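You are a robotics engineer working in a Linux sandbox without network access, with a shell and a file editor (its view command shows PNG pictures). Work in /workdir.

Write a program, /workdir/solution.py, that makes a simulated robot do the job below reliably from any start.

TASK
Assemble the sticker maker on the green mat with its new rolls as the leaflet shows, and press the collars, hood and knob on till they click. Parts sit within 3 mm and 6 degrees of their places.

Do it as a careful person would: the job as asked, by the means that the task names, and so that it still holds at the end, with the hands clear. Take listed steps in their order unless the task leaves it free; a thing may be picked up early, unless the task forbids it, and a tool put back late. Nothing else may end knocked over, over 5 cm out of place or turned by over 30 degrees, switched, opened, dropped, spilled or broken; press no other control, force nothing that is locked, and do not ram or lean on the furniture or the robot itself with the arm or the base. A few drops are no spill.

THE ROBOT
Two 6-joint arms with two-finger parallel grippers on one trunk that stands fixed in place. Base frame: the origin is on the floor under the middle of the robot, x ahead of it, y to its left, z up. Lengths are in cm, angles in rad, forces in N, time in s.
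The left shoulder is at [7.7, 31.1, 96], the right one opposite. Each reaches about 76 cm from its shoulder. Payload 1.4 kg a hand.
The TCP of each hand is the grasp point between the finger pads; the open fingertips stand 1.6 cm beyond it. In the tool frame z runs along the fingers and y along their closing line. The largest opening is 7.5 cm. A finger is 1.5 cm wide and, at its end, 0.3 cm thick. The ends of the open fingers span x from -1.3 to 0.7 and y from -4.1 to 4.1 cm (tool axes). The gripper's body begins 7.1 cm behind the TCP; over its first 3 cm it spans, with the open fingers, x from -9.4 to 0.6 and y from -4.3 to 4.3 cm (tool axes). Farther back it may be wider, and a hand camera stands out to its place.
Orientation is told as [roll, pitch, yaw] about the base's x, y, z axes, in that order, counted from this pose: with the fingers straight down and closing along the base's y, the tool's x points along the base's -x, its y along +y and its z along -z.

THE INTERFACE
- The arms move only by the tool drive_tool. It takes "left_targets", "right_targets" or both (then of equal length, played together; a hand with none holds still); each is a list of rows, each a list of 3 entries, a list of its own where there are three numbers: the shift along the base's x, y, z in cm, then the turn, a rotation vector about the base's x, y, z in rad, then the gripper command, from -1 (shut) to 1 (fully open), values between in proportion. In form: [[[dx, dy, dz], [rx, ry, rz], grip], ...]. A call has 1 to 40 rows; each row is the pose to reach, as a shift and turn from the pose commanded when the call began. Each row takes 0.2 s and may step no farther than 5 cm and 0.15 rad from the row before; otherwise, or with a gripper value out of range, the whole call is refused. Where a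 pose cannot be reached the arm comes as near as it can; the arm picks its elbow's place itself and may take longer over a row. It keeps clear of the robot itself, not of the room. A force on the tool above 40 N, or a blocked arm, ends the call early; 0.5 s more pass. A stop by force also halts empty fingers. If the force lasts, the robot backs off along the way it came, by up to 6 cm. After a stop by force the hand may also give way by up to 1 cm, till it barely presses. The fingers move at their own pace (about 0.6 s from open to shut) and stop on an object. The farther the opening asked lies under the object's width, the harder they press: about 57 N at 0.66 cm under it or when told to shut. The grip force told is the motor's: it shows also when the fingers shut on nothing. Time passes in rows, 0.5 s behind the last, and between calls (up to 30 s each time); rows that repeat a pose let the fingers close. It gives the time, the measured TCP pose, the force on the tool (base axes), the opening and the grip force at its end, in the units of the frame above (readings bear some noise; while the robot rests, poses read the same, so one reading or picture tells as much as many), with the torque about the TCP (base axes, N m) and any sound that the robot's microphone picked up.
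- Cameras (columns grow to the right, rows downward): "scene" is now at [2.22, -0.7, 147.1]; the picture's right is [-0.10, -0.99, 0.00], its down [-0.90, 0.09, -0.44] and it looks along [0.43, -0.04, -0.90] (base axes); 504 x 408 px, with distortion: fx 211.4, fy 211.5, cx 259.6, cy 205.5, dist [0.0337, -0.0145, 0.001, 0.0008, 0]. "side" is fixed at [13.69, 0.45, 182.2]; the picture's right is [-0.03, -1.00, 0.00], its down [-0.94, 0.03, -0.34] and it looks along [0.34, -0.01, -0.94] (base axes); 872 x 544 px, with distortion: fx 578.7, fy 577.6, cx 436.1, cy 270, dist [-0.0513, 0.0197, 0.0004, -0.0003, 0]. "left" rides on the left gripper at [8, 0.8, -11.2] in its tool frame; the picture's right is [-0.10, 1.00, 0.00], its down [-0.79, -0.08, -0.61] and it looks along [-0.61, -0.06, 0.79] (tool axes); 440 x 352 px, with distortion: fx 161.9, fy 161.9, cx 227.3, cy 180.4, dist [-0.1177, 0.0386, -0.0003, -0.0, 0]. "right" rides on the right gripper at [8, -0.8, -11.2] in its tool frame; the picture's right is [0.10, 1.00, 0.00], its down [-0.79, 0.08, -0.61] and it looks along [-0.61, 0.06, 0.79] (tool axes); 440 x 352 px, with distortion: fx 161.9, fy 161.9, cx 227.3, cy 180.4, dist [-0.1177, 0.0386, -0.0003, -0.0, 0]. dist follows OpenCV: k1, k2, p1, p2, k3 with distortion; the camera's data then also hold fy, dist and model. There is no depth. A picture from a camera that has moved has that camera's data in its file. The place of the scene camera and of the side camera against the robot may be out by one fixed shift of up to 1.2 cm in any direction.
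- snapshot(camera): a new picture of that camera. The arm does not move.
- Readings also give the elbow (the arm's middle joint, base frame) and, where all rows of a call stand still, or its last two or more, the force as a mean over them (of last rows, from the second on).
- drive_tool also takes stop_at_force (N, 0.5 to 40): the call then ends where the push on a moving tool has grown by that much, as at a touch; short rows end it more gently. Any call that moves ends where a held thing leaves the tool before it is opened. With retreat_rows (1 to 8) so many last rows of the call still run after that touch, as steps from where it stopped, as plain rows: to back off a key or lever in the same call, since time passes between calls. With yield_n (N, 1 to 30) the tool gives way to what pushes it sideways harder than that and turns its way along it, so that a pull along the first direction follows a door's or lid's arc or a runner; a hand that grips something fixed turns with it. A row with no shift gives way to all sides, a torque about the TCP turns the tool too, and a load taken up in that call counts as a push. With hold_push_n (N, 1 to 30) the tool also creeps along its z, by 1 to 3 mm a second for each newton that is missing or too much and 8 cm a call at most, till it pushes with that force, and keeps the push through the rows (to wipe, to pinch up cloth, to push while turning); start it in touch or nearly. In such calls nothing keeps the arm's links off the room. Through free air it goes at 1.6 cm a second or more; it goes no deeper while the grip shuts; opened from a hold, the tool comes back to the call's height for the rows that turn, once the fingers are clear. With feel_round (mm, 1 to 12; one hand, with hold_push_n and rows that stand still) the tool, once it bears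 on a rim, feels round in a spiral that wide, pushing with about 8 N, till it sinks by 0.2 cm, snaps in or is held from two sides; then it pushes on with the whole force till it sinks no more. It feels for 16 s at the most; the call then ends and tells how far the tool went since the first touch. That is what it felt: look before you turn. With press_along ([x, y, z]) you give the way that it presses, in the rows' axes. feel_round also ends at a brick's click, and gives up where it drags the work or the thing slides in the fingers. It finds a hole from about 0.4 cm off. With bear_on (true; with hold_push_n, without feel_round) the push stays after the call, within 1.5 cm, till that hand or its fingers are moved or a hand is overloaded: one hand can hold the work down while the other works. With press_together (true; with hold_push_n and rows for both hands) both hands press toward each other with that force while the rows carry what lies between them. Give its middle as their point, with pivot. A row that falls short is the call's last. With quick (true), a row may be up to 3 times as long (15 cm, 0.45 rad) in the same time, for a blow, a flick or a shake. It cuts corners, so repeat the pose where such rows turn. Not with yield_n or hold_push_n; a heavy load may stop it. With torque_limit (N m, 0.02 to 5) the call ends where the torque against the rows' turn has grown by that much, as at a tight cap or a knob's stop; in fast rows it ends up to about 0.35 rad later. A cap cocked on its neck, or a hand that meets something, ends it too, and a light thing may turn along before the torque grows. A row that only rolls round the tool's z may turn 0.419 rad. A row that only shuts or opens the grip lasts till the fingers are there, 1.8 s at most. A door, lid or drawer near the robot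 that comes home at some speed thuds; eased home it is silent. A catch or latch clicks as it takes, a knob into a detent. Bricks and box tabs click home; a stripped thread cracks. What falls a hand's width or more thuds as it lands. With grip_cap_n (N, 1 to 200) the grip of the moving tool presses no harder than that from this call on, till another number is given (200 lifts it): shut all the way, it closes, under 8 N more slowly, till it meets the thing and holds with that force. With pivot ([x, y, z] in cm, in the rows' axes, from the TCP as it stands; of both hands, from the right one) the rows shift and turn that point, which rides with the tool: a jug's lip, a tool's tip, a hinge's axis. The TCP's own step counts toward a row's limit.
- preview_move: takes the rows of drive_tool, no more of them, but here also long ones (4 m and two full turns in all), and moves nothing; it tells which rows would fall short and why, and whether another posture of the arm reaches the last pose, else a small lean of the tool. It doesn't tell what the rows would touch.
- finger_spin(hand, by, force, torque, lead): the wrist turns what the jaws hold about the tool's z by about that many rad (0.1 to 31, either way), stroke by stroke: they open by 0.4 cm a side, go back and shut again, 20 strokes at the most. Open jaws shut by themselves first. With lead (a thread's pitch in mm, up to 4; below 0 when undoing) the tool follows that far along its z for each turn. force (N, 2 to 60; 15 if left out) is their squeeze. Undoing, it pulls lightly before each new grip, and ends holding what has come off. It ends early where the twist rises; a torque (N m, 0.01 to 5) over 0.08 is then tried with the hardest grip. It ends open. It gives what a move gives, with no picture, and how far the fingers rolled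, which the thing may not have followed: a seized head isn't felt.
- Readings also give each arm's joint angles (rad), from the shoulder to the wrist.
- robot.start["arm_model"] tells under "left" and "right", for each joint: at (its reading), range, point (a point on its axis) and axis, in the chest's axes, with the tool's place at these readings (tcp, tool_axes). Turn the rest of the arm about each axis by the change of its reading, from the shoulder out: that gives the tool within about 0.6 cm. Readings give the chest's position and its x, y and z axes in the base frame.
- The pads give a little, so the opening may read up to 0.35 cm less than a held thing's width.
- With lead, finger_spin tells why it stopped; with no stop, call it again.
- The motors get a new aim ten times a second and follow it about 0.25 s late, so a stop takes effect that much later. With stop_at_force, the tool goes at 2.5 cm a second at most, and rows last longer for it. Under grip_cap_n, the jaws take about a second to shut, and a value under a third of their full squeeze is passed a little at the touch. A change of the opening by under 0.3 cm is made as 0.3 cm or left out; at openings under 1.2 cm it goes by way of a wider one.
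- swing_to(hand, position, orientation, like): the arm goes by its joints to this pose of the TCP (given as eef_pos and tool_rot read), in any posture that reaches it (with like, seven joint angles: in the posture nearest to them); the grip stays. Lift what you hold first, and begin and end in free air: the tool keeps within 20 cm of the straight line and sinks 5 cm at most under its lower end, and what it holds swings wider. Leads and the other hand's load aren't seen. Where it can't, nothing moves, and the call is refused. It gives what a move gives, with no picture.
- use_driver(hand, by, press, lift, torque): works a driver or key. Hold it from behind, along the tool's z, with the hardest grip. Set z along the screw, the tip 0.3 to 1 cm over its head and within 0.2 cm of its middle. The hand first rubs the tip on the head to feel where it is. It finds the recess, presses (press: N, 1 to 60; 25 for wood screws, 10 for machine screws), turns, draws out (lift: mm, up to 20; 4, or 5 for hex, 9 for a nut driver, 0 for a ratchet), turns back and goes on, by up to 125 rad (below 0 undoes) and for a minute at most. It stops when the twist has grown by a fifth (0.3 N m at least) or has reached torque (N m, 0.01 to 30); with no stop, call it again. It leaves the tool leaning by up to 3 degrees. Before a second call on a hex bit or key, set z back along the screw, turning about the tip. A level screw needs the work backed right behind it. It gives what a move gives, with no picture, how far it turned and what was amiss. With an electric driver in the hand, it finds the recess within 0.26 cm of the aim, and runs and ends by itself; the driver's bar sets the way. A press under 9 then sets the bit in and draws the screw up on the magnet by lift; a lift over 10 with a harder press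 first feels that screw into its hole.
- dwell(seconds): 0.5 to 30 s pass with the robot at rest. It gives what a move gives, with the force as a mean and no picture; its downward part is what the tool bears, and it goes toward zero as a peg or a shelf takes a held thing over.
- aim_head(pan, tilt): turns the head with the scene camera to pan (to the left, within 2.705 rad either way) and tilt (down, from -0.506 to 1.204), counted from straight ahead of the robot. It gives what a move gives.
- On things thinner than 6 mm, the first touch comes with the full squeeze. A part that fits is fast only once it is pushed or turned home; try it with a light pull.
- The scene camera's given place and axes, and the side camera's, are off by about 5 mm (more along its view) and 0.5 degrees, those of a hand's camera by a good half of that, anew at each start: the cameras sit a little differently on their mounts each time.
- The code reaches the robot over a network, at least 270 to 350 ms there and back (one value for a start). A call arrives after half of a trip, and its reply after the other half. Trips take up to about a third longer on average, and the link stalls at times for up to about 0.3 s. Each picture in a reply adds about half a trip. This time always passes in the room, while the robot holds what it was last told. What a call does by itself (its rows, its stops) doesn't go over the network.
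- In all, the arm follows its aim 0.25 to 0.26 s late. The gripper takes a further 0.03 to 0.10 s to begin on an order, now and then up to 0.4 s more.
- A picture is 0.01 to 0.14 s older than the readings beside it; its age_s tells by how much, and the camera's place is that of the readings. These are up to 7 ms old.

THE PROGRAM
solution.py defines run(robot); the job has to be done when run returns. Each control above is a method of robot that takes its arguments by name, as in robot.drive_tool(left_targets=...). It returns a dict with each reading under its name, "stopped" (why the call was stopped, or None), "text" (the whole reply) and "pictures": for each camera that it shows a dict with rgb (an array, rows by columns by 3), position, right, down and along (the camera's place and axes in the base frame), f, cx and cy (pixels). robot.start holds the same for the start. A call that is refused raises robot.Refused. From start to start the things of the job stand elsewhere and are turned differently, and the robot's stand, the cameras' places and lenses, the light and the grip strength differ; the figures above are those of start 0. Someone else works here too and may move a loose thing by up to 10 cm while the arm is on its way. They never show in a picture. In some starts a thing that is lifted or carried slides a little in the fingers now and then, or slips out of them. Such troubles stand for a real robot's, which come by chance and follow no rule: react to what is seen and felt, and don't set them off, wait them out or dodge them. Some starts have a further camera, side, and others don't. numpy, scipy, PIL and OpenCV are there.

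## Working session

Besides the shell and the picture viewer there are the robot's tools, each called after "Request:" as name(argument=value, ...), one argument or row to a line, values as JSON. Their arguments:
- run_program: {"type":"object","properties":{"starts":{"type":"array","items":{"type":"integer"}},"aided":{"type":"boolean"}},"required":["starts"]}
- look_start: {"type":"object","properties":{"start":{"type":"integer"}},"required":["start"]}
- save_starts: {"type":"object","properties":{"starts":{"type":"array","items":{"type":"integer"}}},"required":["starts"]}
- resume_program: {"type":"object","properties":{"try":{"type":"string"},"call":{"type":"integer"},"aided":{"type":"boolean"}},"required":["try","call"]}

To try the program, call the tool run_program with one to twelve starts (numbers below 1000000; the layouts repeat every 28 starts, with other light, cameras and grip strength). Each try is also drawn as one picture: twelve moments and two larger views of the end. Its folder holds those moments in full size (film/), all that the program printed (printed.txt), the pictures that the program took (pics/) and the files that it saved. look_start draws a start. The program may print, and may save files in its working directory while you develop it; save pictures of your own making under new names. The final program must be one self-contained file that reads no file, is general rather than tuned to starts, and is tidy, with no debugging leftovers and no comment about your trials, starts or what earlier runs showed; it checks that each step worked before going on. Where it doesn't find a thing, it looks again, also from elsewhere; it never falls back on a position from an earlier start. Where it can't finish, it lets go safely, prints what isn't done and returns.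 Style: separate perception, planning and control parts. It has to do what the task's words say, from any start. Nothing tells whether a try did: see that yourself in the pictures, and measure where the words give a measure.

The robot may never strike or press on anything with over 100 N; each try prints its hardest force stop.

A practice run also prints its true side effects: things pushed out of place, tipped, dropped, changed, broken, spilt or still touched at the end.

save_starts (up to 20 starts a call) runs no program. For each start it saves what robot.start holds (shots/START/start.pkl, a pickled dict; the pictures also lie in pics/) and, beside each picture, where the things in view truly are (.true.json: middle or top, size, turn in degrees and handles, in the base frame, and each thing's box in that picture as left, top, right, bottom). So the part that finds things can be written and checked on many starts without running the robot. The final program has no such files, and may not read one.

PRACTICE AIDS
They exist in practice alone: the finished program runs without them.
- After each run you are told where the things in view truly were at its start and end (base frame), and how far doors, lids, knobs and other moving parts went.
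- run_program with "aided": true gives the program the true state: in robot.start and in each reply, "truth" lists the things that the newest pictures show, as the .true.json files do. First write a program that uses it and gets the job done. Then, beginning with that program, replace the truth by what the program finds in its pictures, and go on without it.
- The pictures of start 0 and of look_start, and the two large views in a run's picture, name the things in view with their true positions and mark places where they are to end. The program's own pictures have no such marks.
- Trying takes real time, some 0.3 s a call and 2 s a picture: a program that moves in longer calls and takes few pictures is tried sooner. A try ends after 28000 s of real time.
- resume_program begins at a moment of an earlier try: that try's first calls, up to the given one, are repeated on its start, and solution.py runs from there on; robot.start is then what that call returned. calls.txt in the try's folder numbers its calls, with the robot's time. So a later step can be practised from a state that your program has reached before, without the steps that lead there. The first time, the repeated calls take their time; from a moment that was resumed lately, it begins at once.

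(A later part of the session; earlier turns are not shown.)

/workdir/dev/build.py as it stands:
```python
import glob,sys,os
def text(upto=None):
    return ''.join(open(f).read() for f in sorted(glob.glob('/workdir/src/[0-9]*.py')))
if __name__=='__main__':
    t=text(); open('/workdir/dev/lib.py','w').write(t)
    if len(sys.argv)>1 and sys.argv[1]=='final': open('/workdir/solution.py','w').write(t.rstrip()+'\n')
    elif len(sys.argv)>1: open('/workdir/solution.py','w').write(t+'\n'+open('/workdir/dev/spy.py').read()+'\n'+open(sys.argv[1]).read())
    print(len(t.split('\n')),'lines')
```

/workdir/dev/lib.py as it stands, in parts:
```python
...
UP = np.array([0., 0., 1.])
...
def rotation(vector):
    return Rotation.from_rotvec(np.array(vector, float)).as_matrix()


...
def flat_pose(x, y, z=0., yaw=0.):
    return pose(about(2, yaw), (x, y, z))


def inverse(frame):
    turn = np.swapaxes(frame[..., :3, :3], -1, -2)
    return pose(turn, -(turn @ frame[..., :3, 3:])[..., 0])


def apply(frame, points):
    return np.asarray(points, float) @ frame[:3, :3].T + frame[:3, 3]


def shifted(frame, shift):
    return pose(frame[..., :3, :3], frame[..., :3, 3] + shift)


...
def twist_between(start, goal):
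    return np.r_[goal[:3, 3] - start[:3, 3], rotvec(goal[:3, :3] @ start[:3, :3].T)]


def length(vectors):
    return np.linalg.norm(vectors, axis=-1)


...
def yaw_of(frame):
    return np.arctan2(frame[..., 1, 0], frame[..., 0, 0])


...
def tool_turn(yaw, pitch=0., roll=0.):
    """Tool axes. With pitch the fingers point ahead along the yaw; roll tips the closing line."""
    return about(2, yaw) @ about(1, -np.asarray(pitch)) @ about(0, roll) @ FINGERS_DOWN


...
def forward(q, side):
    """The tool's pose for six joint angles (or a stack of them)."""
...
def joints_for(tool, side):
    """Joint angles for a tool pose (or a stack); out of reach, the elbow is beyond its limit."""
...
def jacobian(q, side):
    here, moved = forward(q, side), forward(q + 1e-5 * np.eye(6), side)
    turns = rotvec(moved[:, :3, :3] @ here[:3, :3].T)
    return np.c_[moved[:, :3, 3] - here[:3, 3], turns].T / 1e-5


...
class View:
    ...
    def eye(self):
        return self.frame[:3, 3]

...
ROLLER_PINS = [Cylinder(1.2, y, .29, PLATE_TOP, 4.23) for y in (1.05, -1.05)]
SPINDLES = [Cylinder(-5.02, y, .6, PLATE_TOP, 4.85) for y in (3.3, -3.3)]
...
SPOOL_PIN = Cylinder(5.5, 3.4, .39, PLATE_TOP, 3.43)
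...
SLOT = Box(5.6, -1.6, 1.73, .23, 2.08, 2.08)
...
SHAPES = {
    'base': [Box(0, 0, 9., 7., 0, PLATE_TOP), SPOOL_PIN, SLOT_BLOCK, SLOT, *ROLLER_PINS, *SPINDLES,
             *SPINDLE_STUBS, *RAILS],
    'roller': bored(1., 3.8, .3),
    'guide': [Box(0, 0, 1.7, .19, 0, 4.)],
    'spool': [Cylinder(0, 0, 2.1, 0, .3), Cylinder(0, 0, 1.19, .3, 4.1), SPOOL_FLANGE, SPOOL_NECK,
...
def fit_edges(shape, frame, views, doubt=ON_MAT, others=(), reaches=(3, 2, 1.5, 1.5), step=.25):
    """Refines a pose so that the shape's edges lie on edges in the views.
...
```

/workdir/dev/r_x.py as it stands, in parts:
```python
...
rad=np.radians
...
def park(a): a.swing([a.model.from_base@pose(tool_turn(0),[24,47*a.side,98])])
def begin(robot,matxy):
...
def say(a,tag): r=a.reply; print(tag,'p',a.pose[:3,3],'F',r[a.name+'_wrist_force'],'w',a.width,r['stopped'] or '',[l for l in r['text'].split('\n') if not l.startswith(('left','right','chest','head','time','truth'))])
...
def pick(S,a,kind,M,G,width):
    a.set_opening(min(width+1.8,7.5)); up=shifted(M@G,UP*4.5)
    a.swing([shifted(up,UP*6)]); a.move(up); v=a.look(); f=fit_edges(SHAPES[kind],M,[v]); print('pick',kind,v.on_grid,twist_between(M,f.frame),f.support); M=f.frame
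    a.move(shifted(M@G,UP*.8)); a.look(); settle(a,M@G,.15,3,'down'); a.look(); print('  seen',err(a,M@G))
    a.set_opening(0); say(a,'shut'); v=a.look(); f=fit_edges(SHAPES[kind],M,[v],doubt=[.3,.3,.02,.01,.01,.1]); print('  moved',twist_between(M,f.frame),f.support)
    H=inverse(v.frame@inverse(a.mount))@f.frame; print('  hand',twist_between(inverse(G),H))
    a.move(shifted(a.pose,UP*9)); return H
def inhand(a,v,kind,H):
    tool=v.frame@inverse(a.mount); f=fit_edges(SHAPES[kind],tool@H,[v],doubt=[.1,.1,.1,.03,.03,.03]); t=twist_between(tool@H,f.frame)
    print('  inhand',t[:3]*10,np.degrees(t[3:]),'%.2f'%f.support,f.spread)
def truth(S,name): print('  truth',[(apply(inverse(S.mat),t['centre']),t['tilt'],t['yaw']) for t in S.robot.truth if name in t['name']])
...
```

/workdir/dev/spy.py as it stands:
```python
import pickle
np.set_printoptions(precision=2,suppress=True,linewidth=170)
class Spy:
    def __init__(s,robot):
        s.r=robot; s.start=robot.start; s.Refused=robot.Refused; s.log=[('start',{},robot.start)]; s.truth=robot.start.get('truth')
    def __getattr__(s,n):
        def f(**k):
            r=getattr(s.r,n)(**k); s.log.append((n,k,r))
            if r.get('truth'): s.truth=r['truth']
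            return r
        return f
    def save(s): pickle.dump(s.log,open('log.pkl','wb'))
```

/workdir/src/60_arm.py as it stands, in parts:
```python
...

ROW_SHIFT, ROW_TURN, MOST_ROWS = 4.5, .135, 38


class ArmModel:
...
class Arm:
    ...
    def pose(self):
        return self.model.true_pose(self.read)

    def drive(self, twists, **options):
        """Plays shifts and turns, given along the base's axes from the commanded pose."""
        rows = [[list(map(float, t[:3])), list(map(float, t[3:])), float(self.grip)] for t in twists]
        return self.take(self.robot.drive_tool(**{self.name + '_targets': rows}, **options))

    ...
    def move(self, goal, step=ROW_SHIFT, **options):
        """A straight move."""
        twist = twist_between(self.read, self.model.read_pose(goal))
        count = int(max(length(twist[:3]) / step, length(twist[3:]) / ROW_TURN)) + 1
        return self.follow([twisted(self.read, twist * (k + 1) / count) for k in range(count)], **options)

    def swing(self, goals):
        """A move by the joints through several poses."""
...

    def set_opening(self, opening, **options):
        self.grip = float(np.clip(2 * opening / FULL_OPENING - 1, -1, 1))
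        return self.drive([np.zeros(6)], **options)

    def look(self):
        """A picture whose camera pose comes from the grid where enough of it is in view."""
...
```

```bash
cd /workdir/src; python - <<'E'
s=open('60_arm.py').read()
s=s.replace("""ROW_SHIFT, ROW_TURN, MOST_ROWS = 4.5, .135, 38
""","""ROW_SHIFT, ROW_TURN, MOST_ROWS = 4.5, .135, 38
JOINT_STIFFNESS = 100 * np.array([80., 80., 80., 10., 10., 10.])  # N cm per rad
""")
s=s.replace("""    def set_opening(self""","""    def lead_for(self, force, point):
        \"\"\"How far the command must lead the hand for a pure force at a point, as the joints give.\"\"\"
        q, to_base = joints_for(self.read, self.side), self.model.from_base[:3, :3].T
        wrench = np.r_[to_base @ force, to_base @ np.cross(point - self.pose[:3, 3], force)]
        return twist_between(self.read, forward(q + jacobian(q, self.side).T @ wrench / JOINT_STIFFNESS, self.side))

    def set_opening(self""")
open('60_arm.py','w').write(s)
E
cat >> /workdir/dev/r_common.py <<'E'
e6=np.eye(6)
def state(a,H,seat): P=a.pose@H; t=twist_between(seat,P); return np.r_[t[:3]*10,np.degrees(t[3:])].round(1)
def hover(a,goal,n=5):
    for i in range(n):
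        t=twist_between(a.pose,goal)
        if length(t[:2])<.06 and abs(t[2])<.15 and length(t[3:])<.008: break
        a.move(goal)
def wiggle(amp,depth,n=12):
    return [np.r_[amp*np.sin(np.pi*(k+1)/n)**.5*np.cos(k*1.05),amp*np.sin(np.pi*(k+1)/n)**.5*np.sin(k*1.05),-depth-.2*k/n,0,0,0] if k<n-1 else -e6[2]*(depth+.2) for k in range(n)]
def trials(S,a,kind,H,seat,entry,n,amp=.5,depth=.4):
    goal=shifted(seat,UP*(entry+.35))@inverse(H)
    a.swing([shifted(a.pose,UP*max(0,15-a.pose[2,3])),shifted(goal,UP*5)]); a.move(shifted(goal,UP*1)); v=a.look(); inhand(a,v,kind,H)
    f=fit_edges(SHAPES['base'],S.base,[v],others=[(SHAPES[kind],a.pose@H)]); print('  base',twist_between(S.base,f.frame)*10,'%.2f'%f.support)
    seat=f.frame@inverse(S.base)@seat; S.base=f.frame; goal=shifted(seat,UP*(entry+.35))@inverse(H); mouth=shifted(seat,UP*entry)
    for i in range(n+6):
        hover(a,goal); a.look(); hover(a,goal,2); s0=state(a,H,mouth); gap=s0[2]/10
        a.drive([-e6[2]*(gap+depth)*k/3 for k in (1,2,3)]); s1=state(a,H,mouth)
        a.drive(wiggle(amp,0)); s2=state(a,H,mouth); print('  ',s0,'|',s1[:3],'|',s2[:3])
        if i>=n-1 and s2[2]<-2.5: break
        a.move(shifted(goal,UP*1.3)); a.move(shifted(goal,UP*.5))
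    g=seat@inverse(H); d=(a.pose@H)[2,3]-seat[2,3]
    a.drive([-e6[2]*(d+.1)*k/6 for k in range(1,7)]); v=a.look(); print('  down',state(a,H,seat),a.reply['sound'] if 'sound' in a.reply else '',a.reply[a.name+'_wrist_force']); inhand(a,v,kind,H)
    return seat
def press(S,a,kind,H,seat,forces):
    last=np.zeros(6); pt=(a.pose@H)[:3,3]; L=[a.lead_for(-UP*F,pt) for F in forces]
    for F,t in zip(forces,L):
        a.drive([(t-last)*k for k in (.33,.66,1,1,1)]); last=t; say(a,'  press %d'%F); print('     ',state(a,H,seat),a.reply[a.name+'_mean force'])
    a.drive([-last*k for k in (.25,.5,.75,1)]); v=a.look(); print('  eased',state(a,H,seat),a.reply[a.name+'_wrist_force']); inhand(a,v,kind,H)
def leave(S,a,name):
    a.set_opening(a.width+1.2); a.move(shifted(a.pose,UP*8)); a.look(); truth(S,name)
def grasp(yaw,pitch,h,deep=.6,M=np.eye(4)): R=tool_turn(rad(yaw),rad(pitch)); return inverse(M)@pose(R,apply(M,UP*h)-R[:,2]*deep)
E
cat > /workdir/dev/r_t4.py <<'E'
def run(robot):
    S=begin(robot,(40,3,74.9))
    try: go(S,*S.arms)
    finally: S.robot.save()
def go(S,a,b):
    S.base=S.things['base'][0]
    def at(p,z): return flat_pose(*apply(S.base,[p.x,p.y,z]))
    for M,pin,pitch,amp in zip(S.things['roller'],ROLLER_PINS,(10,30),(.4,.7)):
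        M=flat_pose(*M[:2,3]); H=pick(S,a,'roller',M,grasp(0,pitch,2.7),2); H=H@pose(rotation([0,0,-yaw_of(a.pose@H)]))
        seat=trials(S,a,'roller',H,at(pin,1),3.35,6,amp); press(S,a,'roller',H,seat,[4]); leave(S,a,'roller')
    park(a)
    M=S.things['guide'][0]; H=pick(S,b,'guide',M,grasp(0,10,2.9,M=M),3.4)
    seat=trials(S,b,'guide',H,S.base@flat_pose(SLOT.x,SLOT.y,1),1.08,6); press(S,b,'guide',H,seat,[4,8]); leave(S,b,'guide'); park(b)
    M=flat_pose(*S.things['spool'][0][:2,3]); H=pick(S,a,'spool',M,grasp(-25,20,4.55),4.2)
    seat=trials(S,a,'spool',H,at(SPOOL_PIN,1),2.5,5); press(S,a,'spool',H,seat,[4]); leave(S,a,'spool')
    M=flat_pose(*S.things['adhesive roll'][0][:2,3]); H=pick(S,a,'adhesive roll',M,grasp(-15,18,2.8),5)
    seat=trials(S,a,'adhesive roll',H,at(SPINDLES[0],1),3.85,5); press(S,a,'adhesive roll',H,seat,[4]); leave(S,a,'adhesive')
    M=flat_pose(*max(S.things['collar'],key=lambda m:m[1,3])[:2,3]); H=pick(S,a,'collar',M,grasp(-15,15,.75,1.15),2.4)
    seat=trials(S,a,'collar',H,at(SPINDLES[0],4.85),.85,3); press(S,a,'collar',H,seat,[4,8,12,16,20,25,30]); leave(S,a,'collar')
E
cd /workdir/dev; cat r_common.py r_t4.py > r_x.py; python build.py r_x.py
```

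```text
776 lines
```

Request:
run_program(
  starts=[1],
  aided=true,
)

```text
start 1: the program ran to its end; ended at 614 s after 460 calls; force stops 0; side effects: none; picture: runs/015_start1/film.png
truly, at the start (base frame, cm): sticker maker base middle [43.5, 3.0, 77.8], turned -90.0 degrees; adhesive roll middle [54.7, 25.2, 76.8], turned -142.0 degrees; pinch roller middle [34.5, 28.0, 76.8], turned 17.0 degrees; backing paper roll middle [56.9, 12.6, 76.6], turned -159.0 degrees; pinch roller middle [41.9, 16.0, 76.8], turned 73.0 degrees; take-up spool middle [47.9, 16.8, 78.2], turned -71.0 degrees; exit guide middle [29.5, -3.0, 76.9], turned -90.0 degrees; retaining collar middle [32.5, -7.3, 75.4], turned -96.0 degrees; retaining collar middle [50.1, 35.7, 75.4], turned 45.0 degrees; clear hood middle [47.1, -16.9, 78.5], turned 17.0 degrees; winding knob middle [23.4, 8.9, 75.6], turned 70.0 degrees; green project board middle [40.0, 3.0, 74.9], turned -90.0 degrees
truly, at the end (base frame, cm): sticker maker base middle [43.3, 3.0, 77.8], turned -90.0 degrees; adhesive roll middle [46.7, 8.0, 77.8], turned -142.0 degrees; pinch roller middle [37.6, 18.9, 76.8], turned 19.0 degrees; backing paper roll middle [57.0, 12.6, 76.6], turned -159.0 degrees; pinch roller middle [42.3, 1.9, 77.8], turned 72.0 degrees; take-up spool middle [46.8, -2.5, 79.2], turned -71.0 degrees; exit guide middle [41.7, -2.5, 77.9], turned -90.0 degrees; retaining collar middle [32.5, -7.3, 75.4], turned -96.0 degrees; retaining collar middle [46.7, 8.0, 80.3], turned 46.0 degrees; clear hood middle [47.1, -16.9, 78.5], turned 16.0 degrees; winding knob middle [23.4, 8.9, 75.6], turned 70.0 degrees; green project board middle [40.0, 3.0, 74.9], turned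 -90.0 degrees; sticker maker leaflet middle [73.5, -2.7, 87.3], turned -84.0 degrees
  0.5  0.1  0. ]  [-1.8, 1.1, 0.5]
  inhand [ 0.23 -0.1  -0.09] [-0.44 -0.13 -0.  ] 0.72 [0.02 0.01 0.02 0.01 0.   0.03]
  press 4 p [6.45 5.05 4.24] F [0.1, 0.2, 3.8] w 4.86  []
      [-1.3 -0.  -0.2  0.5  0.1 -0.1] [0.87, 0.06, 4.12]
  eased [-0.7 -0.6 -0.   0.3  0.  -0.1] [0.3, 0.5, 2.4]
  inhand [ 0.07 -0.09  0.02] [-0.57  0.14  0.  ] 0.69 [0.02 0.01 0.02 0.01 0.   0.03]
  truth [(array([6.7, 5. , 2.9]), 0, -142.0)]
pick collar True [ 0.01  0.02 -0.   -0.   -0.    0.  ] 0.7640238000090662
   down 0 [ 1.12  0.78 -1.47  0.23 -0.35  0.22]
   down 1 [-2.72 -0.78 -1.59 -0.03  0.55 -0.09]
   down 2 [-1.54  0.21  0.19 -0.12  0.46  0.06]
  seen [-1.49  0.76  0.71 -0.14  0.48  0.07]
shut p [ 9.96 32.76  1.82] F [-0.2, 0.0, -0.3] w 2.27  []
  moved [ 0.01 -0.12  0.   -0.   -0.   -0.  ] 0.6198115947535308
  hand [ 0.08 -0.01 -0.1   0.    0.   -0.  ]
  inhand [ 0.05 -0.36 -0.17] [-0.41 -0.46 -0.  ] 0.63 [0.06 0.03 0.06 0.02 0.02 0.03]
  base [-0.19  0.21  0.01 -0.01  0.03  0.03] 0.65
   [ 0.5 -0.2  3.4  0.1  0.  -0. ] | [ 1.7 -1.3  0.1] | [ 1.9 -0.9 -0. ]
   [ 0.6 -0.2  4.9 -0.2 -0.1  0. ] | [ 1.7 -0.5  1.1] | [ 0.9  0.1 -3.7]
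   [-0.1 -0.   4.5 -0.1 -0.2 -0. ] | [ 2.2 -0.9  0.3] | [ 2.3 -0.8 -0.1]
   [-0.4  0.3  4.4  0.  -0.1  0.1] | [ 1.4 -0.8  0. ] | [ 0.5 -0.3 -6.3]
  down [ 0.7 -0.3  1.4  0.2 -0.2  0.2]  [0.5, 0.2, -0.3]
  inhand [ 0.16 -0.08 -0.38] [ 1.18  0.08 -0.  ] 0.66 [0.06 0.03 0.06 0.02 0.02 0.03]
  press 4 p [6.6  5.17 6.72] F [1.2, -0.4, 5.1] w 2.27  []
      [ 1.   0.7  0.8  0.2 -0.2 -0.1] [0.05, -0.08, 5.65]
  press 8 p [6.57 5.16 6.67] F [0.2, 0.3, 7.9] w 2.27  []
      [ 0.7  0.6  0.3  0.4 -0.1 -0.1] [-0.51, 0.07, 8.02]
  press 12 p [6.52 5.18 6.59] F [-0.4, -0.2, 13.7] w 2.27  []
      [ 0.2  0.8 -0.5  0.4 -0.1 -0.1] [0.46, -0.23, 13.71]
  press 16 p [6.52 5.2  6.51] F [-0.2, 0.2, 16.4] w 2.27  []
      [ 0.1  1.1 -1.3  0.7  0.1 -0.1] [-0.31, 0.39, 16.01]
  press 20 p [6.48 5.25 6.36] F [0.4, -0.4, 19.2] w 2.27  ['heard: snap']
      [-0.3  1.6 -2.8  0.7  0.2 -0.1] [-0.8, -0.12, 18.92]
  press 25 p [6.32 5.4  6.17] F [-1.2, 0.3, 23.3] w 2.27  []
      [-2.   3.2 -4.8  1.1  0.6 -0.1] [-0.44, -0.52, 23.61]
  press 30 p [6.15 5.45 5.8 ] F [0.5, -0.7, 28.6] w 2.27  []
      [-3.9  3.9 -8.5  1.4  1.1 -0.1] [0.28, -0.64, 28.83]
  eased [ 0.8 -0.2  0.   0.6 -0.3 -0.1] [-2.7, 1.6, 1.8]
  inhand [0.16 0.31 0.18] [ 0.7  -1.05 -0.01] 0.57 [0.06 0.03 0.06 0.02 0.02 0.03]
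  truth [(array([ -7.5, -10.3,   0.5]), 0, -96.0), (array([6.7, 5. , 5.4]), 0, 46.0)]
```

```bash
cd /workdir/runs; cat $(ls -d * | tail -1)/printed.txt | grep -v "^   down\|^  seen\|^  hand\|^  moved" | cut -c1-200 | head -90
```

```text
pick roller True [-0.15 -0.03 -0.    0.   -0.   -0.  ] 0.14484171078953403
shut p [-5.75 24.99  3.27] F [0.1, -1.3, -0.5] w 0.0  []
  inhand [-0.15  0.22 -0.15] [-0.11  0.02 -0.  ] 0.17 [0.06 0.05 0.08 0.02 0.03 0.03]
  base [-0.02 -0.02 -0.03  0.03  0.02  0.  ] 0.73
   [-1.2  0.6  2.1  0.1  0.3 -0.1] | [-0.4 -0.6  0.9] | [ 0.6  0.1 -1.8]
   [ 0.2 -0.3  4.4 -0.1 -0.   0. ] | [ 1.1 -0.9  0.5] | [-0.6  0.6 -6.4]
   [-2.2  2.  -1.7  0.4  0.4 -0.1] | [-3.2  2.5 -2.6] | [-1.7  1.9 -3.8]
   [-0.6  0.   3.4  0.1  0.2  0.1] | [-0.9 -0.2 -2. ] | [-2.8  1.2 -9. ]
   [ 0.7  0.1  3.9 -0.  -0.1  0. ] | [ 0.7  0.5 -2.4] | [ -1.6   2.6 -10.4]
   [ 0.3 -0.   2.8 -0.  -0.1 -0.1] | [ 0.3  0.3 -3.3] | [-1.3 -0.1 -8.5]
  down [ 0.1 -2.1 17.1 -0.  -0.1  0.2]  [-0.2, 0.1, 6.3]
  inhand [1.18 0.84 0.85] [-0.38  0.41  0.  ] 0.12 [0.07 0.06 0.08 0.03 0.03 0.03]
  press 4 p [ 4.   -1.41  5.91] F [-1.9, 1.2, 9.3] w 0.0  []
      [-0.5 -1.9 16.5 -0.2 -0.1 -0.1] [-2.0, 1.23, 8.77]
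  eased [ 0.1 -2.2 17.2 -0.3 -0.2  0.1] [-1.2, 1.2, 5.2]
  inhand [1.09 1.11 0.76] [-0.41  0.36 -0.  ] 0.10 [0.07 0.06 0.08 0.03 0.03 0.03]
  truth [(array([-2.4, 15.9,  1.9]), 0, 19.0), (array([ 1.9, 13. ,  1.9]), 0, 73.0)]
pick roller True [-0.   -0.01  0.    0.   -0.    0.  ] 0.8144348566204415
shut p [ 1.58 12.96  3.13] F [-0.4, 0.8, 1.0] w 1.8  []
  inhand [ 0.46  0.06 -0.31] [0.3  0.26 0.  ] 0.84 [0.05 0.01 0.03 0.01 0.01 0.03]
  base [ 0.02 -0.1   0.   -0.02 -0.01 -0.02] 0.68
   [-0.5 -0.1  3.6 -0.  -0.1 -0.1] | [-0.5  0.1 -1.3] | [-0.7  0.1 -6.6]
   [-0.1  0.6  3.4  0.1 -0.1  0. ] | [0.5 0.5 0.2] | [0.8 0.3 0.3]
   [-0.2 -0.3  4.3 -0.2 -0.1 -0.2] | [ 1.1 -0.9 -0.1] | [ 1.7 -1.5  0. ]
   [-0.   0.2  4.5  0.  -0.3 -0.2] | [-0.1 -0.2 -0.5] | [-1.3  1.1 -5.4]
   [ 0.5  0.2  3.5 -0.1 -0.3  0.2] | [-0.7 -0.4 -1. ] | [-1.4  0.4 -7.1]
   [-0.2  0.3  4.  -0.1 -0.1 -0. ] | [-1.2  0.4 -0.4] | [-1.4  0.9 -6.3]
  down [-0.8 -0.   1.2  0.1  0.2  0.2]  [-0.7, 0.3, 0.8]
  inhand [ 0.24 -0.11 -0.33] [-0.23  0.55  0.  ] 0.90 [0.04 0.01 0.03 0.01 0.01 0.03]
  press 4 p [ 1.86 -1.13  4.05] F [0.9, 1.6, 4.9] w 1.8  []
      [-2.9  0.7 -0.6  0.3  0.4 -0.1] [-0.09, -0.38, 4.86]
  eased [-1.4  0.6 -0.1  0.3  0.2 -0.1] [-2.5, 0.7, 3.1]
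  inhand [ 0.41 -0.1  -0.3 ] [-0.28  0.24  0.  ] 0.90 [0.04 0.01 0.03 0.01 0.01 0.03]
  truth [(array([-2.4, 15.9,  1.9]), 0, 19.0), (array([ 2.3, -1.1,  2.9]), 0, 72.0)]
pick guide True [-0.07 -0.02  0.   -0.    0.   -0.01] 0.7868683703572362
shut p [-10.52  -6.02   3.54] F [-0.4, -0.6, 0.7] w 3.28  []
  inhand [ 0.05  0.85 -0.65] [0.06 1.05 0.91] 0.75 [0.05 0.02 0.07 0.02 0.01 0.02]
  base [-1.33  0.48  0.17  0.01 -0.02 -0.06] 0.69
   [ 0.4 -0.1  3.5 -0.  -0.1  0. ] | [0.5 0.4 1.4] | [ 1.4  0.9 -0.1]
   [ 0.  -0.3  3.8  0.2  0.  -0. ] | [ 0.9  0.5 -1.1] | [ 0.2  0.4 -8.3]
   [ 0.8 -0.3  2.5 -0.2  0.  -0.2] | [ 0.6  0.1 -0.2] | [ 0.6 -0.1 -6.7]
   [-0.1  0.3  2.5 -0.   0.   0.2] | [0.4 1.4 1.6] | [-0.1  0.2 -6.5]
   [-1.   0.3  2.1 -0.1  0.1  0.5] | [-1.4 -0.9 -0.5] | [ 0.1  0.2 -8. ]
   [ 0.2 -0.2  3.3  0.1 -0.2 -0.1] | [ 0.8  0.2 -1.1] | [ 1.2 -0.9 -7.6]
  down [ 0.6 -0.9  2.3  0.   0.1 -0.3]  [-0.2, 0.0, 0.5]
  inhand [ 0.69 -0.19  0.39] [-0.87 -1.61 -0.32] 0.62 [0.05 0.02 0.07 0.02 0.01 0.02]
  press 4 p [ 1.65 -5.54  4.51] F [-0.1, -0.5, 3.1] w 3.28  []
      [ 0.2 -1.1 -0.9 -0.3  0.2 -0.3] [0.1, 0.12, 3.11]
  press 8 p [ 1.67 -5.61  4.43] F [0.0, 0.4, 7.8] w 3.28  []
      [ 0.4 -1.9 -1.6 -0.4  0.2 -0.4] [0.6, 0.4, 8.77]
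  eased [ 0.5 -1.2 -0.2 -0.2  0.2 -0.3] [-0.2, -0.3, 1.0]
  inhand [ 2.28 -0.32  0.67] [-1.27 -3.67  0.62] 0.53 [0.05 0.02 0.07 0.02 0.01 0.02]
  truth [(array([ 1.7, -5.5,  3. ]), 0, -90.0)]
pick spool True [-0.04 -0.02  0.   -0.   -0.    0.  ] 0.7100348561444135
shut p [ 7.82 13.85  5.14] F [1.0, 0.0, 2.5] w 4.03  []
  inhand [-0.18  0.29  0.35] [ 0.07 -0.11  0.01] 0.62 [0.02 0.01 0.02 0.   0.   0.03]
  base [-0.36  0.11 -0.23  0.01  0.02  0.02] 0.73
   [-0.2  0.6  0.8 -0.   0.1  0.1] | [-0.4  0.8 -1.7] | [-0.  -0.9 -5. ]
   [ 0.4  0.   2.5 -0.1 -0.   0.1] | [ 0.1  0.2 -1.9] | [ 0.4 -0.7 -3.4]
   [-0.2  0.2  4.6 -0.2  0.1  0.2] | [ 0.8 -0.3 -0.3] | [ 1.   0.  -3.4]
   [ 0.   0.1  4.3  0.1 -0.1  0.1] | [-0.  -2.4  1.7] | [-0.5 -1.6 -1.7]
   [-0.  -0.2  3.   0.1 -0.1 -0.2] | [-0.2 -0.3 -2.1] | [-0.3 -0.3 -6.2]
  down [ 0.4 -0.5  1.2 -0.2 -0.  -0.1]  [1.3, -1.2, -0.1]
  inhand [ 0.09 -0.14 -0.41] [-0.08  0.32 -0.01] 0.66 [0.02 0.01 0.02 0.   0.   0.03]
  press 4 p [ 6.66 -5.37  6.09] F [0.3, -0.6, 4.1] w 4.03  []
      [ 0.1  0.6 -0.4 -0.   0.1 -0.1] [-0.28, 0.22, 3.78]
  eased [ 0.6 -0.4 -0.  -0.2 -0.2  0. ] [-0.1, -0.6, 2.5]
  inhand [ 0.18 -0.12 -0.45] [-0.03  0.23 -0.01] 0.66 [0.02 0.01 0.02 0.   0.   0.03]
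  truth [(array([ 6.8, -5.5,  4.3]), 0, -71.0)]
pick adhesive roll True [-0.02 -0.03  0.    0.   -0.   -0.  ] 0.8382252231323457
shut p [14.53 22.11  3.28] F [1.2, 0.8, -0.4] w 4.86  []
  inhand [-0.09  0.13  0.1 ] [0.22 0.13 0.01] 0.81 [0.02 0.01 0.02 0.01 0.   0.03]
  base [ 0.36 -0.27 -0.   -0.04 -0.02 -0.02] 0.66
   [ 0.5  0.   2.7  0.  -0.  -0.1] | [1.2 0.8 0.4] | [ 2.4 -0.4  0.3]
   [-0.1  0.4  2.2  0.2  0.   0.2] | [ 0.   0.8 -0. ] | [ 0.2  0.3 -6.7]
   [ 0.3 -0.2  3.1  0.  -0.1 -0. ] | [ 0.3  0.2 -0.9] | [ 0.1  0.9 -7.9]
   [-0.3  0.5  2.1  0.   0.1 -0.2] | [1.1 0.3 0.4] | [ 2.  -1.   0.4]
   [-0.   0.3  3.2  0.1 -0.1 -0.2] | [ 0.1 -0.  -0.1] | [-0.2 -0.2 -6.5]
  down [-0.6 -0.1  0.7  0.5  0.1  0. ]  [-1.8, 1.1, 0.5]
  inhand [ 0.23 -0.1  -0.09] [-0.44 -0.13 -0.  ] 0.72 [0.02 0.01 0.02 0.01 0.   0.03]
  press 4 p [6.45 5.05 4.24] F [0.1, 0.2, 3.8] w 4.86  []
      [-1.3 -0.  -0.2  0.5  0.1 -0.1] [0.87, 0.06, 4.12]
  eased [-0.7 -0.6 -0.   0.3  0.  -0.1] [0.3, 0.5, 2.4]
  inhand [ 0.07 -0.09  0.02] [-0.57  0.14  0.  ] 0.69 [0.02 0.01 0.02 0.01 0.   0.03]
  truth [(array([6.7, 5. , 2.9]), 0, -142.0)]
pick collar True [ 0.01  0.02 -0.   -0.   -0.    0.  ] 0.7640238000090662
shut p [ 9.96 32.76  1.82] F [-0.2, 0.0, -0.3] w 2.27  []
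  inhand [ 0.05 -0.36 -0.17] [-0.41 -0.46 -0.  ] 0.63 [0.06 0.03 0.06 0.02 0.02 0.03]
  base [-0.19  0.21  0.01 -0.01  0.03  0.03] 0.65
   [ 0.5 -0.2  3.4  0.1  0.  -0. ] | [ 1.7 -1.3  0.1] | [ 1.9 -0.9 -0. ]
```

```bash
cat > /workdir/dev/r_t5.py <<'E'
def run(robot):
    two=[t for t in robot.start['truth'] if 'base' in t['name']][0]['centre'][1]<0
    S=begin(robot,(39.3,-4.9,74.9) if two else (40,3,74.9))
    try: (go if two else mv)(S,*S.arms)
    finally: S.robot.save()
def mv(S,a,b):
    M=S.things['base'][0]; R=tool_turn(rad(-90),0); G=inverse(M)@pose(R,apply(M,[1.2,0,2.2])-R[:,2]*1.)
    H=pick(S,a,'base',M,G,2.7); say(a,'lifted'); a.drive([np.zeros(6)]*5); print(a.reply['left_mean force']); v=a.look(); inhand(a,v,'base',H); truth(S,'base')
    goal=flat_pose(-2.2,.7,0,rad(-90))@inverse(H); a.move(shifted(goal,UP*1)); v=a.look(); inhand(a,v,'base',H); a.move(shifted(goal,-UP*.2)); leave(S,a,'base')
def go(S,a,b):
    S.base=S.things['base'][0]
    def at(p,z): return flat_pose(*apply(S.base,[p.x,p.y,z]))
    M=flat_pose(*S.things['spool'][0][:2,3]); H=pick(S,b,'spool',M,grasp(25,22,4.55),4.2)
    seat=trials(S,b,'spool',H,at(SPOOL_PIN,1),2.5,1); leave(S,b,'spool')
    M=S.things['hood'][0]; H=pick(S,b,'hood',M,grasp(90,0,6.3,.9,M),4)
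    b.drive([np.zeros(6)]*5); print(b.reply['right_mean force'])
    b.move(shifted(b.pose,UP*2)); v=b.look(); inhand(b,v,'hood',H)
    seat=trials(S,b,'hood',H,shifted(S.base,UP),.7,4); press(S,b,'hood',H,seat,[4,8,12,16,20,25,30]); leave(S,b,'hood')
    M=flat_pose(*S.things['knob'][0][:2,3]); H=pick(S,b,'knob',M,grasp(25,8,1.1,.9),3.4)
    b.move(shifted(b.pose,UP*4))
    seat=trials(S,b,'knob',H,at(SPOOL_PIN,6.5),1.,3); press(S,b,'knob',H,seat,[4,8,12,16,20,25,30]); leave(S,b,'knob'); park(b)
E
cd /workdir/dev; cat r_common.py r_t5.py > r_x.py; python build.py r_x.py
```

```text
776 lines
```

Request:
run_program(
  starts=[1,2],
  aided=true,
)

```text
start 1: the program ran to its end; ended at 60 s after 42 calls; force stops 0; side effects: none; picture: runs/016_start1/film.png
truly, at the start (base frame, cm): sticker maker base middle [43.5, 3.0, 77.8], turned -90.0 degrees; adhesive roll middle [54.7, 25.2, 76.8], turned -142.0 degrees; pinch roller middle [34.5, 28.0, 76.8], turned 17.0 degrees; backing paper roll middle [56.9, 12.6, 76.6], turned -159.0 degrees; pinch roller middle [41.9, 16.0, 76.8], turned 73.0 degrees; take-up spool middle [47.9, 16.8, 78.2], turned -71.0 degrees; exit guide middle [29.5, -3.0, 76.9], turned -90.0 degrees; retaining collar middle [32.5, -7.3, 75.4], turned -96.0 degrees; retaining collar middle [50.1, 35.7, 75.4], turned 45.0 degrees; clear hood middle [47.1, -16.9, 78.5], turned 17.0 degrees; winding knob middle [23.4, 8.9, 75.6], turned 70.0 degrees; green project board middle [40.0, 3.0, 74.9], turned -90.0 degrees
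truly, at the end (base frame, cm): sticker maker base middle [38.0, 3.5, 77.8], turned -89.0 degrees; adhesive roll middle [54.7, 25.2, 76.8], turned -142.0 degrees; pinch roller middle [34.5, 28.0, 76.8], turned 17.0 degrees; backing paper roll middle [56.9, 12.6, 76.6], turned -159.0 degrees; pinch roller middle [41.9, 16.0, 76.8], turned 73.0 degrees; take-up spool middle [47.9, 16.8, 78.2], turned -71.0 degrees; exit guide middle [29.5, -3.0, 76.9], turned -90.0 degrees; retaining collar middle [32.5, -7.3, 75.4], turned -96.0 degrees; retaining collar middle [50.1, 35.7, 75.4], turned 45.0 degrees; clear hood middle [47.1, -16.9, 78.5], turned 17.0 degrees; winding knob middle [23.4, 8.9, 75.6], turned 70.0 degrees; green project board middle [40.0, 3.0, 74.9], turned -90.0 degrees; sticker maker leaflet middle [73.5, -2.7, 87.3], turned -84.0 degrees
pick base True [-0.01  0.02  0.    0.    0.    0.  ] 0.6946515370560407
   down 0 [-1.95  2.41 -1.51 -0.03  0.26 -0.13]
   down 1 [ 1.48 -0.95  4.89 -0.21 -0.37 -0.  ]
   down 2 [-0.08 -0.13  1.27  0.08  0.14 -0.01]
  seen [ 1.55 -1.49  2.03 -0.02  0.08 -0.06]
shut p [ 3.6  -1.3   3.31] F [0.7, -1.3, -0.8] w 2.63  []
  moved [-0.03 -0.06  0.04 -0.   -0.01 -0.01] 0.7266959669233788
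  hand [-0.08 -0.01  0.01  0.    0.    0.  ]
lifted p [ 3.5  -1.12 11.11] F [-3.3, 3.9, -3.9] w 2.63  []
[-0.32, 0.02, -2.94]
  inhand [-0.03  0.01  0.04] [-0.02  0.02 -0.01] 0.71 [0. 0. 0. 0. 0. 0.]
  truth [(array([ 3.4,  0. , 10.7]), 0, -90.0)]
  inhand [-0.01  0.01 -0.01] [0.02 0.01 0.01] 0.73 [0. 0. 0. 0. 0. 0.]
  truth [(array([-2. ,  0.5,  2.9]), 0, -89.0)]

start 2: the program ran to its end; ended at 262 s after 191 calls; force stops 0; side effects: none; picture: runs/016_start2/film.png
truly, at the start (base frame, cm): sticker maker base middle [42.7, -4.9, 77.8], turned -90.0 degrees; adhesive roll middle [56.4, 10.8, 76.6], turned -103.0 degrees; pinch roller middle [45.6, 13.7, 76.8], turned 63.0 degrees; backing paper roll middle [27.9, 23.1, 76.8], turned -180.0 degrees; pinch roller middle [38.3, 18.7, 76.8], turned -102.0 degrees; take-up spool middle [54.2, -6.3, 78.2], turned -102.0 degrees; exit guide middle [28.7, -10.8, 76.9], turned -90.0 degrees; retaining collar middle [36.5, 23.1, 75.4], turned 88.0 degrees; retaining collar middle [52.7, -0.1, 75.4], turned 84.0 degrees; clear hood middle [43.6, -28.7, 78.5], turned 0.0 degrees; winding knob middle [29.7, -28.6, 75.8], turned 161.0 degrees; green project board middle [39.3, -4.9, 74.9], turned -90.0 degrees; sticker maker leaflet middle [72.0, -10.7, 87.3], turned -88.0 degrees
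truly, at the end (base frame, cm): sticker maker base middle [42.8, -4.9, 77.8], turned -90.0 degrees; adhesive roll middle [56.4, 10.7, 76.6], turned -103.0 degrees; pinch roller middle [45.6, 13.7, 76.8], turned 63.0 degrees; backing paper roll middle [27.9, 23.1, 76.8], turned -180.0 degrees; pinch roller middle [38.3, 18.7, 76.8], turned -102.0 degrees; take-up spool middle [46.1, -10.5, 79.2], turned -103.0 degrees; exit guide middle [28.7, -10.8, 76.9], turned -90.0 degrees; retaining collar middle [36.5, 23.1, 75.4], turned 88.0 degrees; retaining collar middle [52.7, -0.1, 75.4], turned 84.0 degrees; clear hood middle [42.8, -4.9, 79.6], turned -90.0 degrees; winding knob middle [46.1, -10.5, 82.3], turned 161.0 degrees
4  7.81] F [0.1, 1.0, 17.7] w 3.96  []
      [ 1.5 -1.5 -2.4 -0.4 -0.5 -0.1] [-0.03, 0.85, 18.05]
  press 25 p [ 3.72 -0.2   7.73] F [-1.3, 1.4, 22.7] w 3.96  []
      [ 1.3 -2.3 -3.2 -0.5 -0.5 -0.1] [0.12, 1.33, 22.54]
  press 30 p [ 3.61 -0.27  7.53] F [-1.6, 0.7, 27.6] w 3.96  []
      [ 0.1 -3.2 -5.1 -0.7 -0.4 -0.1] [-2.34, -0.01, 27.49]
  eased [ 1.   0.3  1.  -0.1 -0.3 -0.1] [-5.2, -2.9, -1.9]
  inhand [-1.21 -0.02  0.11] [0.16 1.06 0.18] 0.52 [0.   0.01 0.01 0.   0.   0.  ]
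  truth [(array([3.5, 0. , 4.7]), 0, -90.0)]
pick knob True [ 0.01  0.03 -0.    0.   -0.    0.  ] 0.8225812965792526
   down 0 [ 1.57  1.15 -0.03 -0.12 -0.06 -0.14]
   down 1 [ 1.96  0.56  0.67 -0.18 -0.19  0.24]
   down 2 [-1.12  0.2   0.16 -0.04  0.06  0.28]
  seen [-1.38 -0.61  0.33 -0.01 -0.06  0.24]
shut p [ -9.37 -23.8    1.95] F [0.2, 0.1, 0.9] w 3.2  []
  moved [ 0.01 -0.   -0.01 -0.    0.   -0.  ] 0.7129756000917447
  hand [ 0.15 -0.01 -0.05 -0.    0.   -0.  ]
  inhand [ 0.34  0.26 -0.69] [-0.29  0.56 -0.  ] 0.59 [0.04 0.02 0.04 0.02 0.02 0.03]
  base [ 0.04 -0.04 -0.06  0.   -0.    0.01] 0.57
   [-0.4 -0.8  1.6 -0.1  0.  -0.1] | [ 1.1 -0.4  0.2] | [-0.3 -0.9 -5.4]
   [-0.4 -0.1  3.5 -0.2  0.   0.2] | [1.6 0.6 1.2] | [4.7 1.5 0.9]
   [-0.5 -1.   3.8  0.2  0.1 -0.1] | [-0.2 -0.6 -0.7] | [-1.1 -0.3 -6.1]
  down [ 0.  -0.2  2.3  0.3 -0.1 -0.1]  [-0.2, -0.3, -0.6]
  inhand [ 0.67  0.37 -1.01] [0.15 0.78 0.01] 0.69 [0.03 0.02 0.04 0.02 0.02 0.03]
  press 4 p [ 6.87 -5.62  8.56] F [0.6, -0.2, 6.5] w 3.2  []
      [-0.6 -1.   0.8  0.1 -0.1 -0.1] [-0.09, 0.19, 5.9]
  press 8 p [ 6.89 -5.64  8.51] F [0.5, 0.4, 7.8] w 3.2  []
      [-0.4 -1.3  0.3  0.   0.2 -0.1] [-0.52, -0.39, 7.45]
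  press 12 p [ 6.86 -5.68  8.43] F [-1.0, -0.4, 12.5] w 3.2  []
      [-0.7 -1.7 -0.5  0.1  0.  -0. ] [-0.38, 0.02, 12.06]
  press 16 p [ 6.84 -5.66  8.36] F [0.4, 1.2, 15.6] w 3.2  []
      [-0.9 -1.5 -1.2 -0.   0.2 -0. ] [-0.01, 0.13, 16.3]
  press 20 p [ 6.81 -5.68  8.21] F [0.0, -1.0, 19.0] w 3.2  ['heard: snap']
      [-1.3 -1.8 -2.7 -0.2  0.5 -0. ] [-1.43, -0.35, 18.6]
  press 25 p [ 6.78 -5.73  8.12] F [-0.5, -0.1, 24.1] w 3.2  []
      [-1.6 -2.3 -3.6 -0.3  0.4 -0. ] [-0.55, 0.08, 24.03]
  press 30 p [ 6.61 -5.85  7.88] F [0.1, 0.2, 27.1] w 3.2  []
      [-3.5 -3.5 -6.  -0.6  0.8 -0. ] [-0.73, 0.69, 27.58]
  eased [-0.2 -0.6  0.4  0.2  0.2  0. ] [-2.1, -0.3, -0.5]
  inhand [ 0.48  0.26 -0.68] [0.19 0.84 0.  ] 0.67 [0.03 0.02 0.04 0.02 0.02 0.03]
  truth [(array([ 6.8, -5.6,  7.4]), 0, 161.0)]
```

```bash
cd /workdir/runs; cat $(ls -d * | tail -1)/printed.txt | grep -v "^   down\|^  seen\|^  hand\|^  moved" | cut -c1-200 | head -48
```

```text
pick spool True [-0.01  0.02 -0.   -0.   -0.    0.  ] 0.7300486775279107
shut p [14.8  -1.4   5.09] F [-0.8, 0.4, 1.1] w 4.03  []
  inhand [ 0.06 -0.07 -0.15] [-0.11  0.04  0.  ] 0.61 [0.02 0.01 0.02 0.   0.   0.03]
  base [-0.05 -0.14 -0.04  0.03  0.04 -0.  ] 0.70
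   [-2.8 -1.8  1.3 -0.1  0.6  0. ] | [-0.2 -0.3  2.1] | [-0.9 -0.3 -0.7]
   [ 0.3 -0.1  2.7 -0.1  0.1  0.1] | [ 1.3  0.4 -0.2] | [-0.6  0.7 -7.8]
  down [ 0.7  0.6  4.  -0.5  0.1  0.1]  [-0.1, -0.7, 0.1]
  inhand [-0.17 -0.1  -0.02] [-0.08  0.14  0.  ] 0.74 [0.01 0.01 0.02 0.   0.   0.03]
  truth [(array([ 6.8, -5.5,  4.3]), 0, -101.0)]
pick hood True [-0.01  0.11 -0.02  0.01  0.    0.  ] 0.633687872174446
shut p [  4.52 -23.79   7.09] F [-1.1, -0.9, 0.1] w 3.96  []
[-0.15, 0.11, -2.09]
  inhand [0.33 0.02 0.27] [-0.02  0.11  0.05] 0.57 [0.01 0.01 0.01 0.   0.   0.  ]
  inhand [-0.81 -0.49  0.93] [-0.28  0.68  0.  ] 0.58 [0.   0.01 0.01 0.   0.   0.  ]
  base [0. 0. 0. 0. 0. 0.] 0.00
   [-1.5  0.2  1.8  0.   0.2  0.1] | [-0.3  0.7 -1. ] | [-0.4  0.6 -4.2]
   [ 0.4 -0.   2.7  0.2  0.1 -0.1] | [ 0.3  0.1 -2.2] | [-0.4  0.2 -4.3]
   [ 0.6  0.1  4.1  0.1 -0.1 -0.1] | [ 0.7 -0.7 -3.7] | [-0.3  0.1 -5. ]
   [ 0.3  0.3  4.1  0.1  0.  -0.1] | [1.3 1.1 1. ] | [ 0.5  0.2 -3.1]
  down [ 0.4  0.2  2.5  0.4 -0.2 -0. ]  [0.7, -1.1, -1.6]
  inhand [-0.78  0.02  0.28] [-0.03  0.75  0.06] 0.48 [0.   0.01 0.01 0.   0.   0.  ]
  press 4 p [ 3.7  -0.13  8.22] F [0.0, 0.5, 3.9] w 3.96  []
      [ 0.7 -0.6  1.8  0.3 -0.3 -0.1] [1.71, 1.06, 4.01]
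  press 8 p [ 3.66 -0.17  8.11] F [1.5, 2.9, 9.8] w 3.96  []
      [ 0.4 -1.2  0.7  0.1 -0.3 -0.1] [2.57, 1.54, 9.66]
  press 12 p [ 3.68 -0.16  8.02] F [0.5, 0.8, 10.4] w 3.96  []
      [ 0.4 -1.5 -0.3 -0.2 -0.1  0. ] [0.11, 0.66, 10.02]
  press 16 p [ 3.71 -0.15  7.87] F [1.8, 1.5, 13.6] w 3.96  ['heard: snap']
      [ 1.2 -1.5 -1.8 -0.3 -0.5 -0.1] [1.32, 1.49, 13.5]
  press 20 p [ 3.74 -0.14  7.81] F [0.1, 1.0, 17.7] w 3.96  []
      [ 1.5 -1.5 -2.4 -0.4 -0.5 -0.1] [-0.03, 0.85, 18.05]
  press 25 p [ 3.72 -0.2   7.73] F [-1.3, 1.4, 22.7] w 3.96  []
      [ 1.3 -2.3 -3.2 -0.5 -0.5 -0.1] [0.12, 1.33, 22.54]
  press 30 p [ 3.61 -0.27  7.53] F [-1.6, 0.7, 27.6] w 3.96  []
      [ 0.1 -3.2 -5.1 -0.7 -0.4 -0.1] [-2.34, -0.01, 27.49]
  eased [ 1.   0.3  1.  -0.1 -0.3 -0.1] [-5.2, -2.9, -1.9]
  inhand [-1.21 -0.02  0.11] [0.16 1.06 0.18] 0.52 [0.   0.01 0.01 0.   0.   0.  ]
  truth [(array([3.5, 0. , 4.7]), 0, -90.0)]
pick knob True [ 0.01  0.03 -0.    0.   -0.    0.  ] 0.8225812965792526
shut p [ -9.37 -23.8    1.95] F [0.2, 0.1, 0.9] w 3.2  []
  inhand [ 0.34  0.26 -0.69] [-0.29  0.56 -0.  ] 0.59 [0.04 0.02 0.04 0.02 0.02 0.03]
  base [ 0.04 -0.04 -0.06  0.   -0.    0.01] 0.57
   [-0.4 -0.8  1.6 -0.1  0.  -0.1] | [ 1.1 -0.4  0.2] | [-0.3 -0.9 -5.4]
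   [-0.4 -0.1  3.5 -0.2  0.   0.2] | [1.6 0.6 1.2] | [4.7 1.5 0.9]
   [-0.5 -1.   3.8  0.2  0.1 -0.1] | [-0.2 -0.6 -0.7] | [-1.1 -0.3 -6.1]
  down [ 0.  -0.2  2.3  0.3 -0.1 -0.1]  [-0.2, -0.3, -0.6]
  inhand [ 0.67  0.37 -1.01] [0.15 0.78 0.01] 0.69 [0.03 0.02 0.04 0.02 0.02 0.03]
  press 4 p [ 6.87 -5.62  8.56] F [0.6, -0.2, 6.5] w 3.2  []
```

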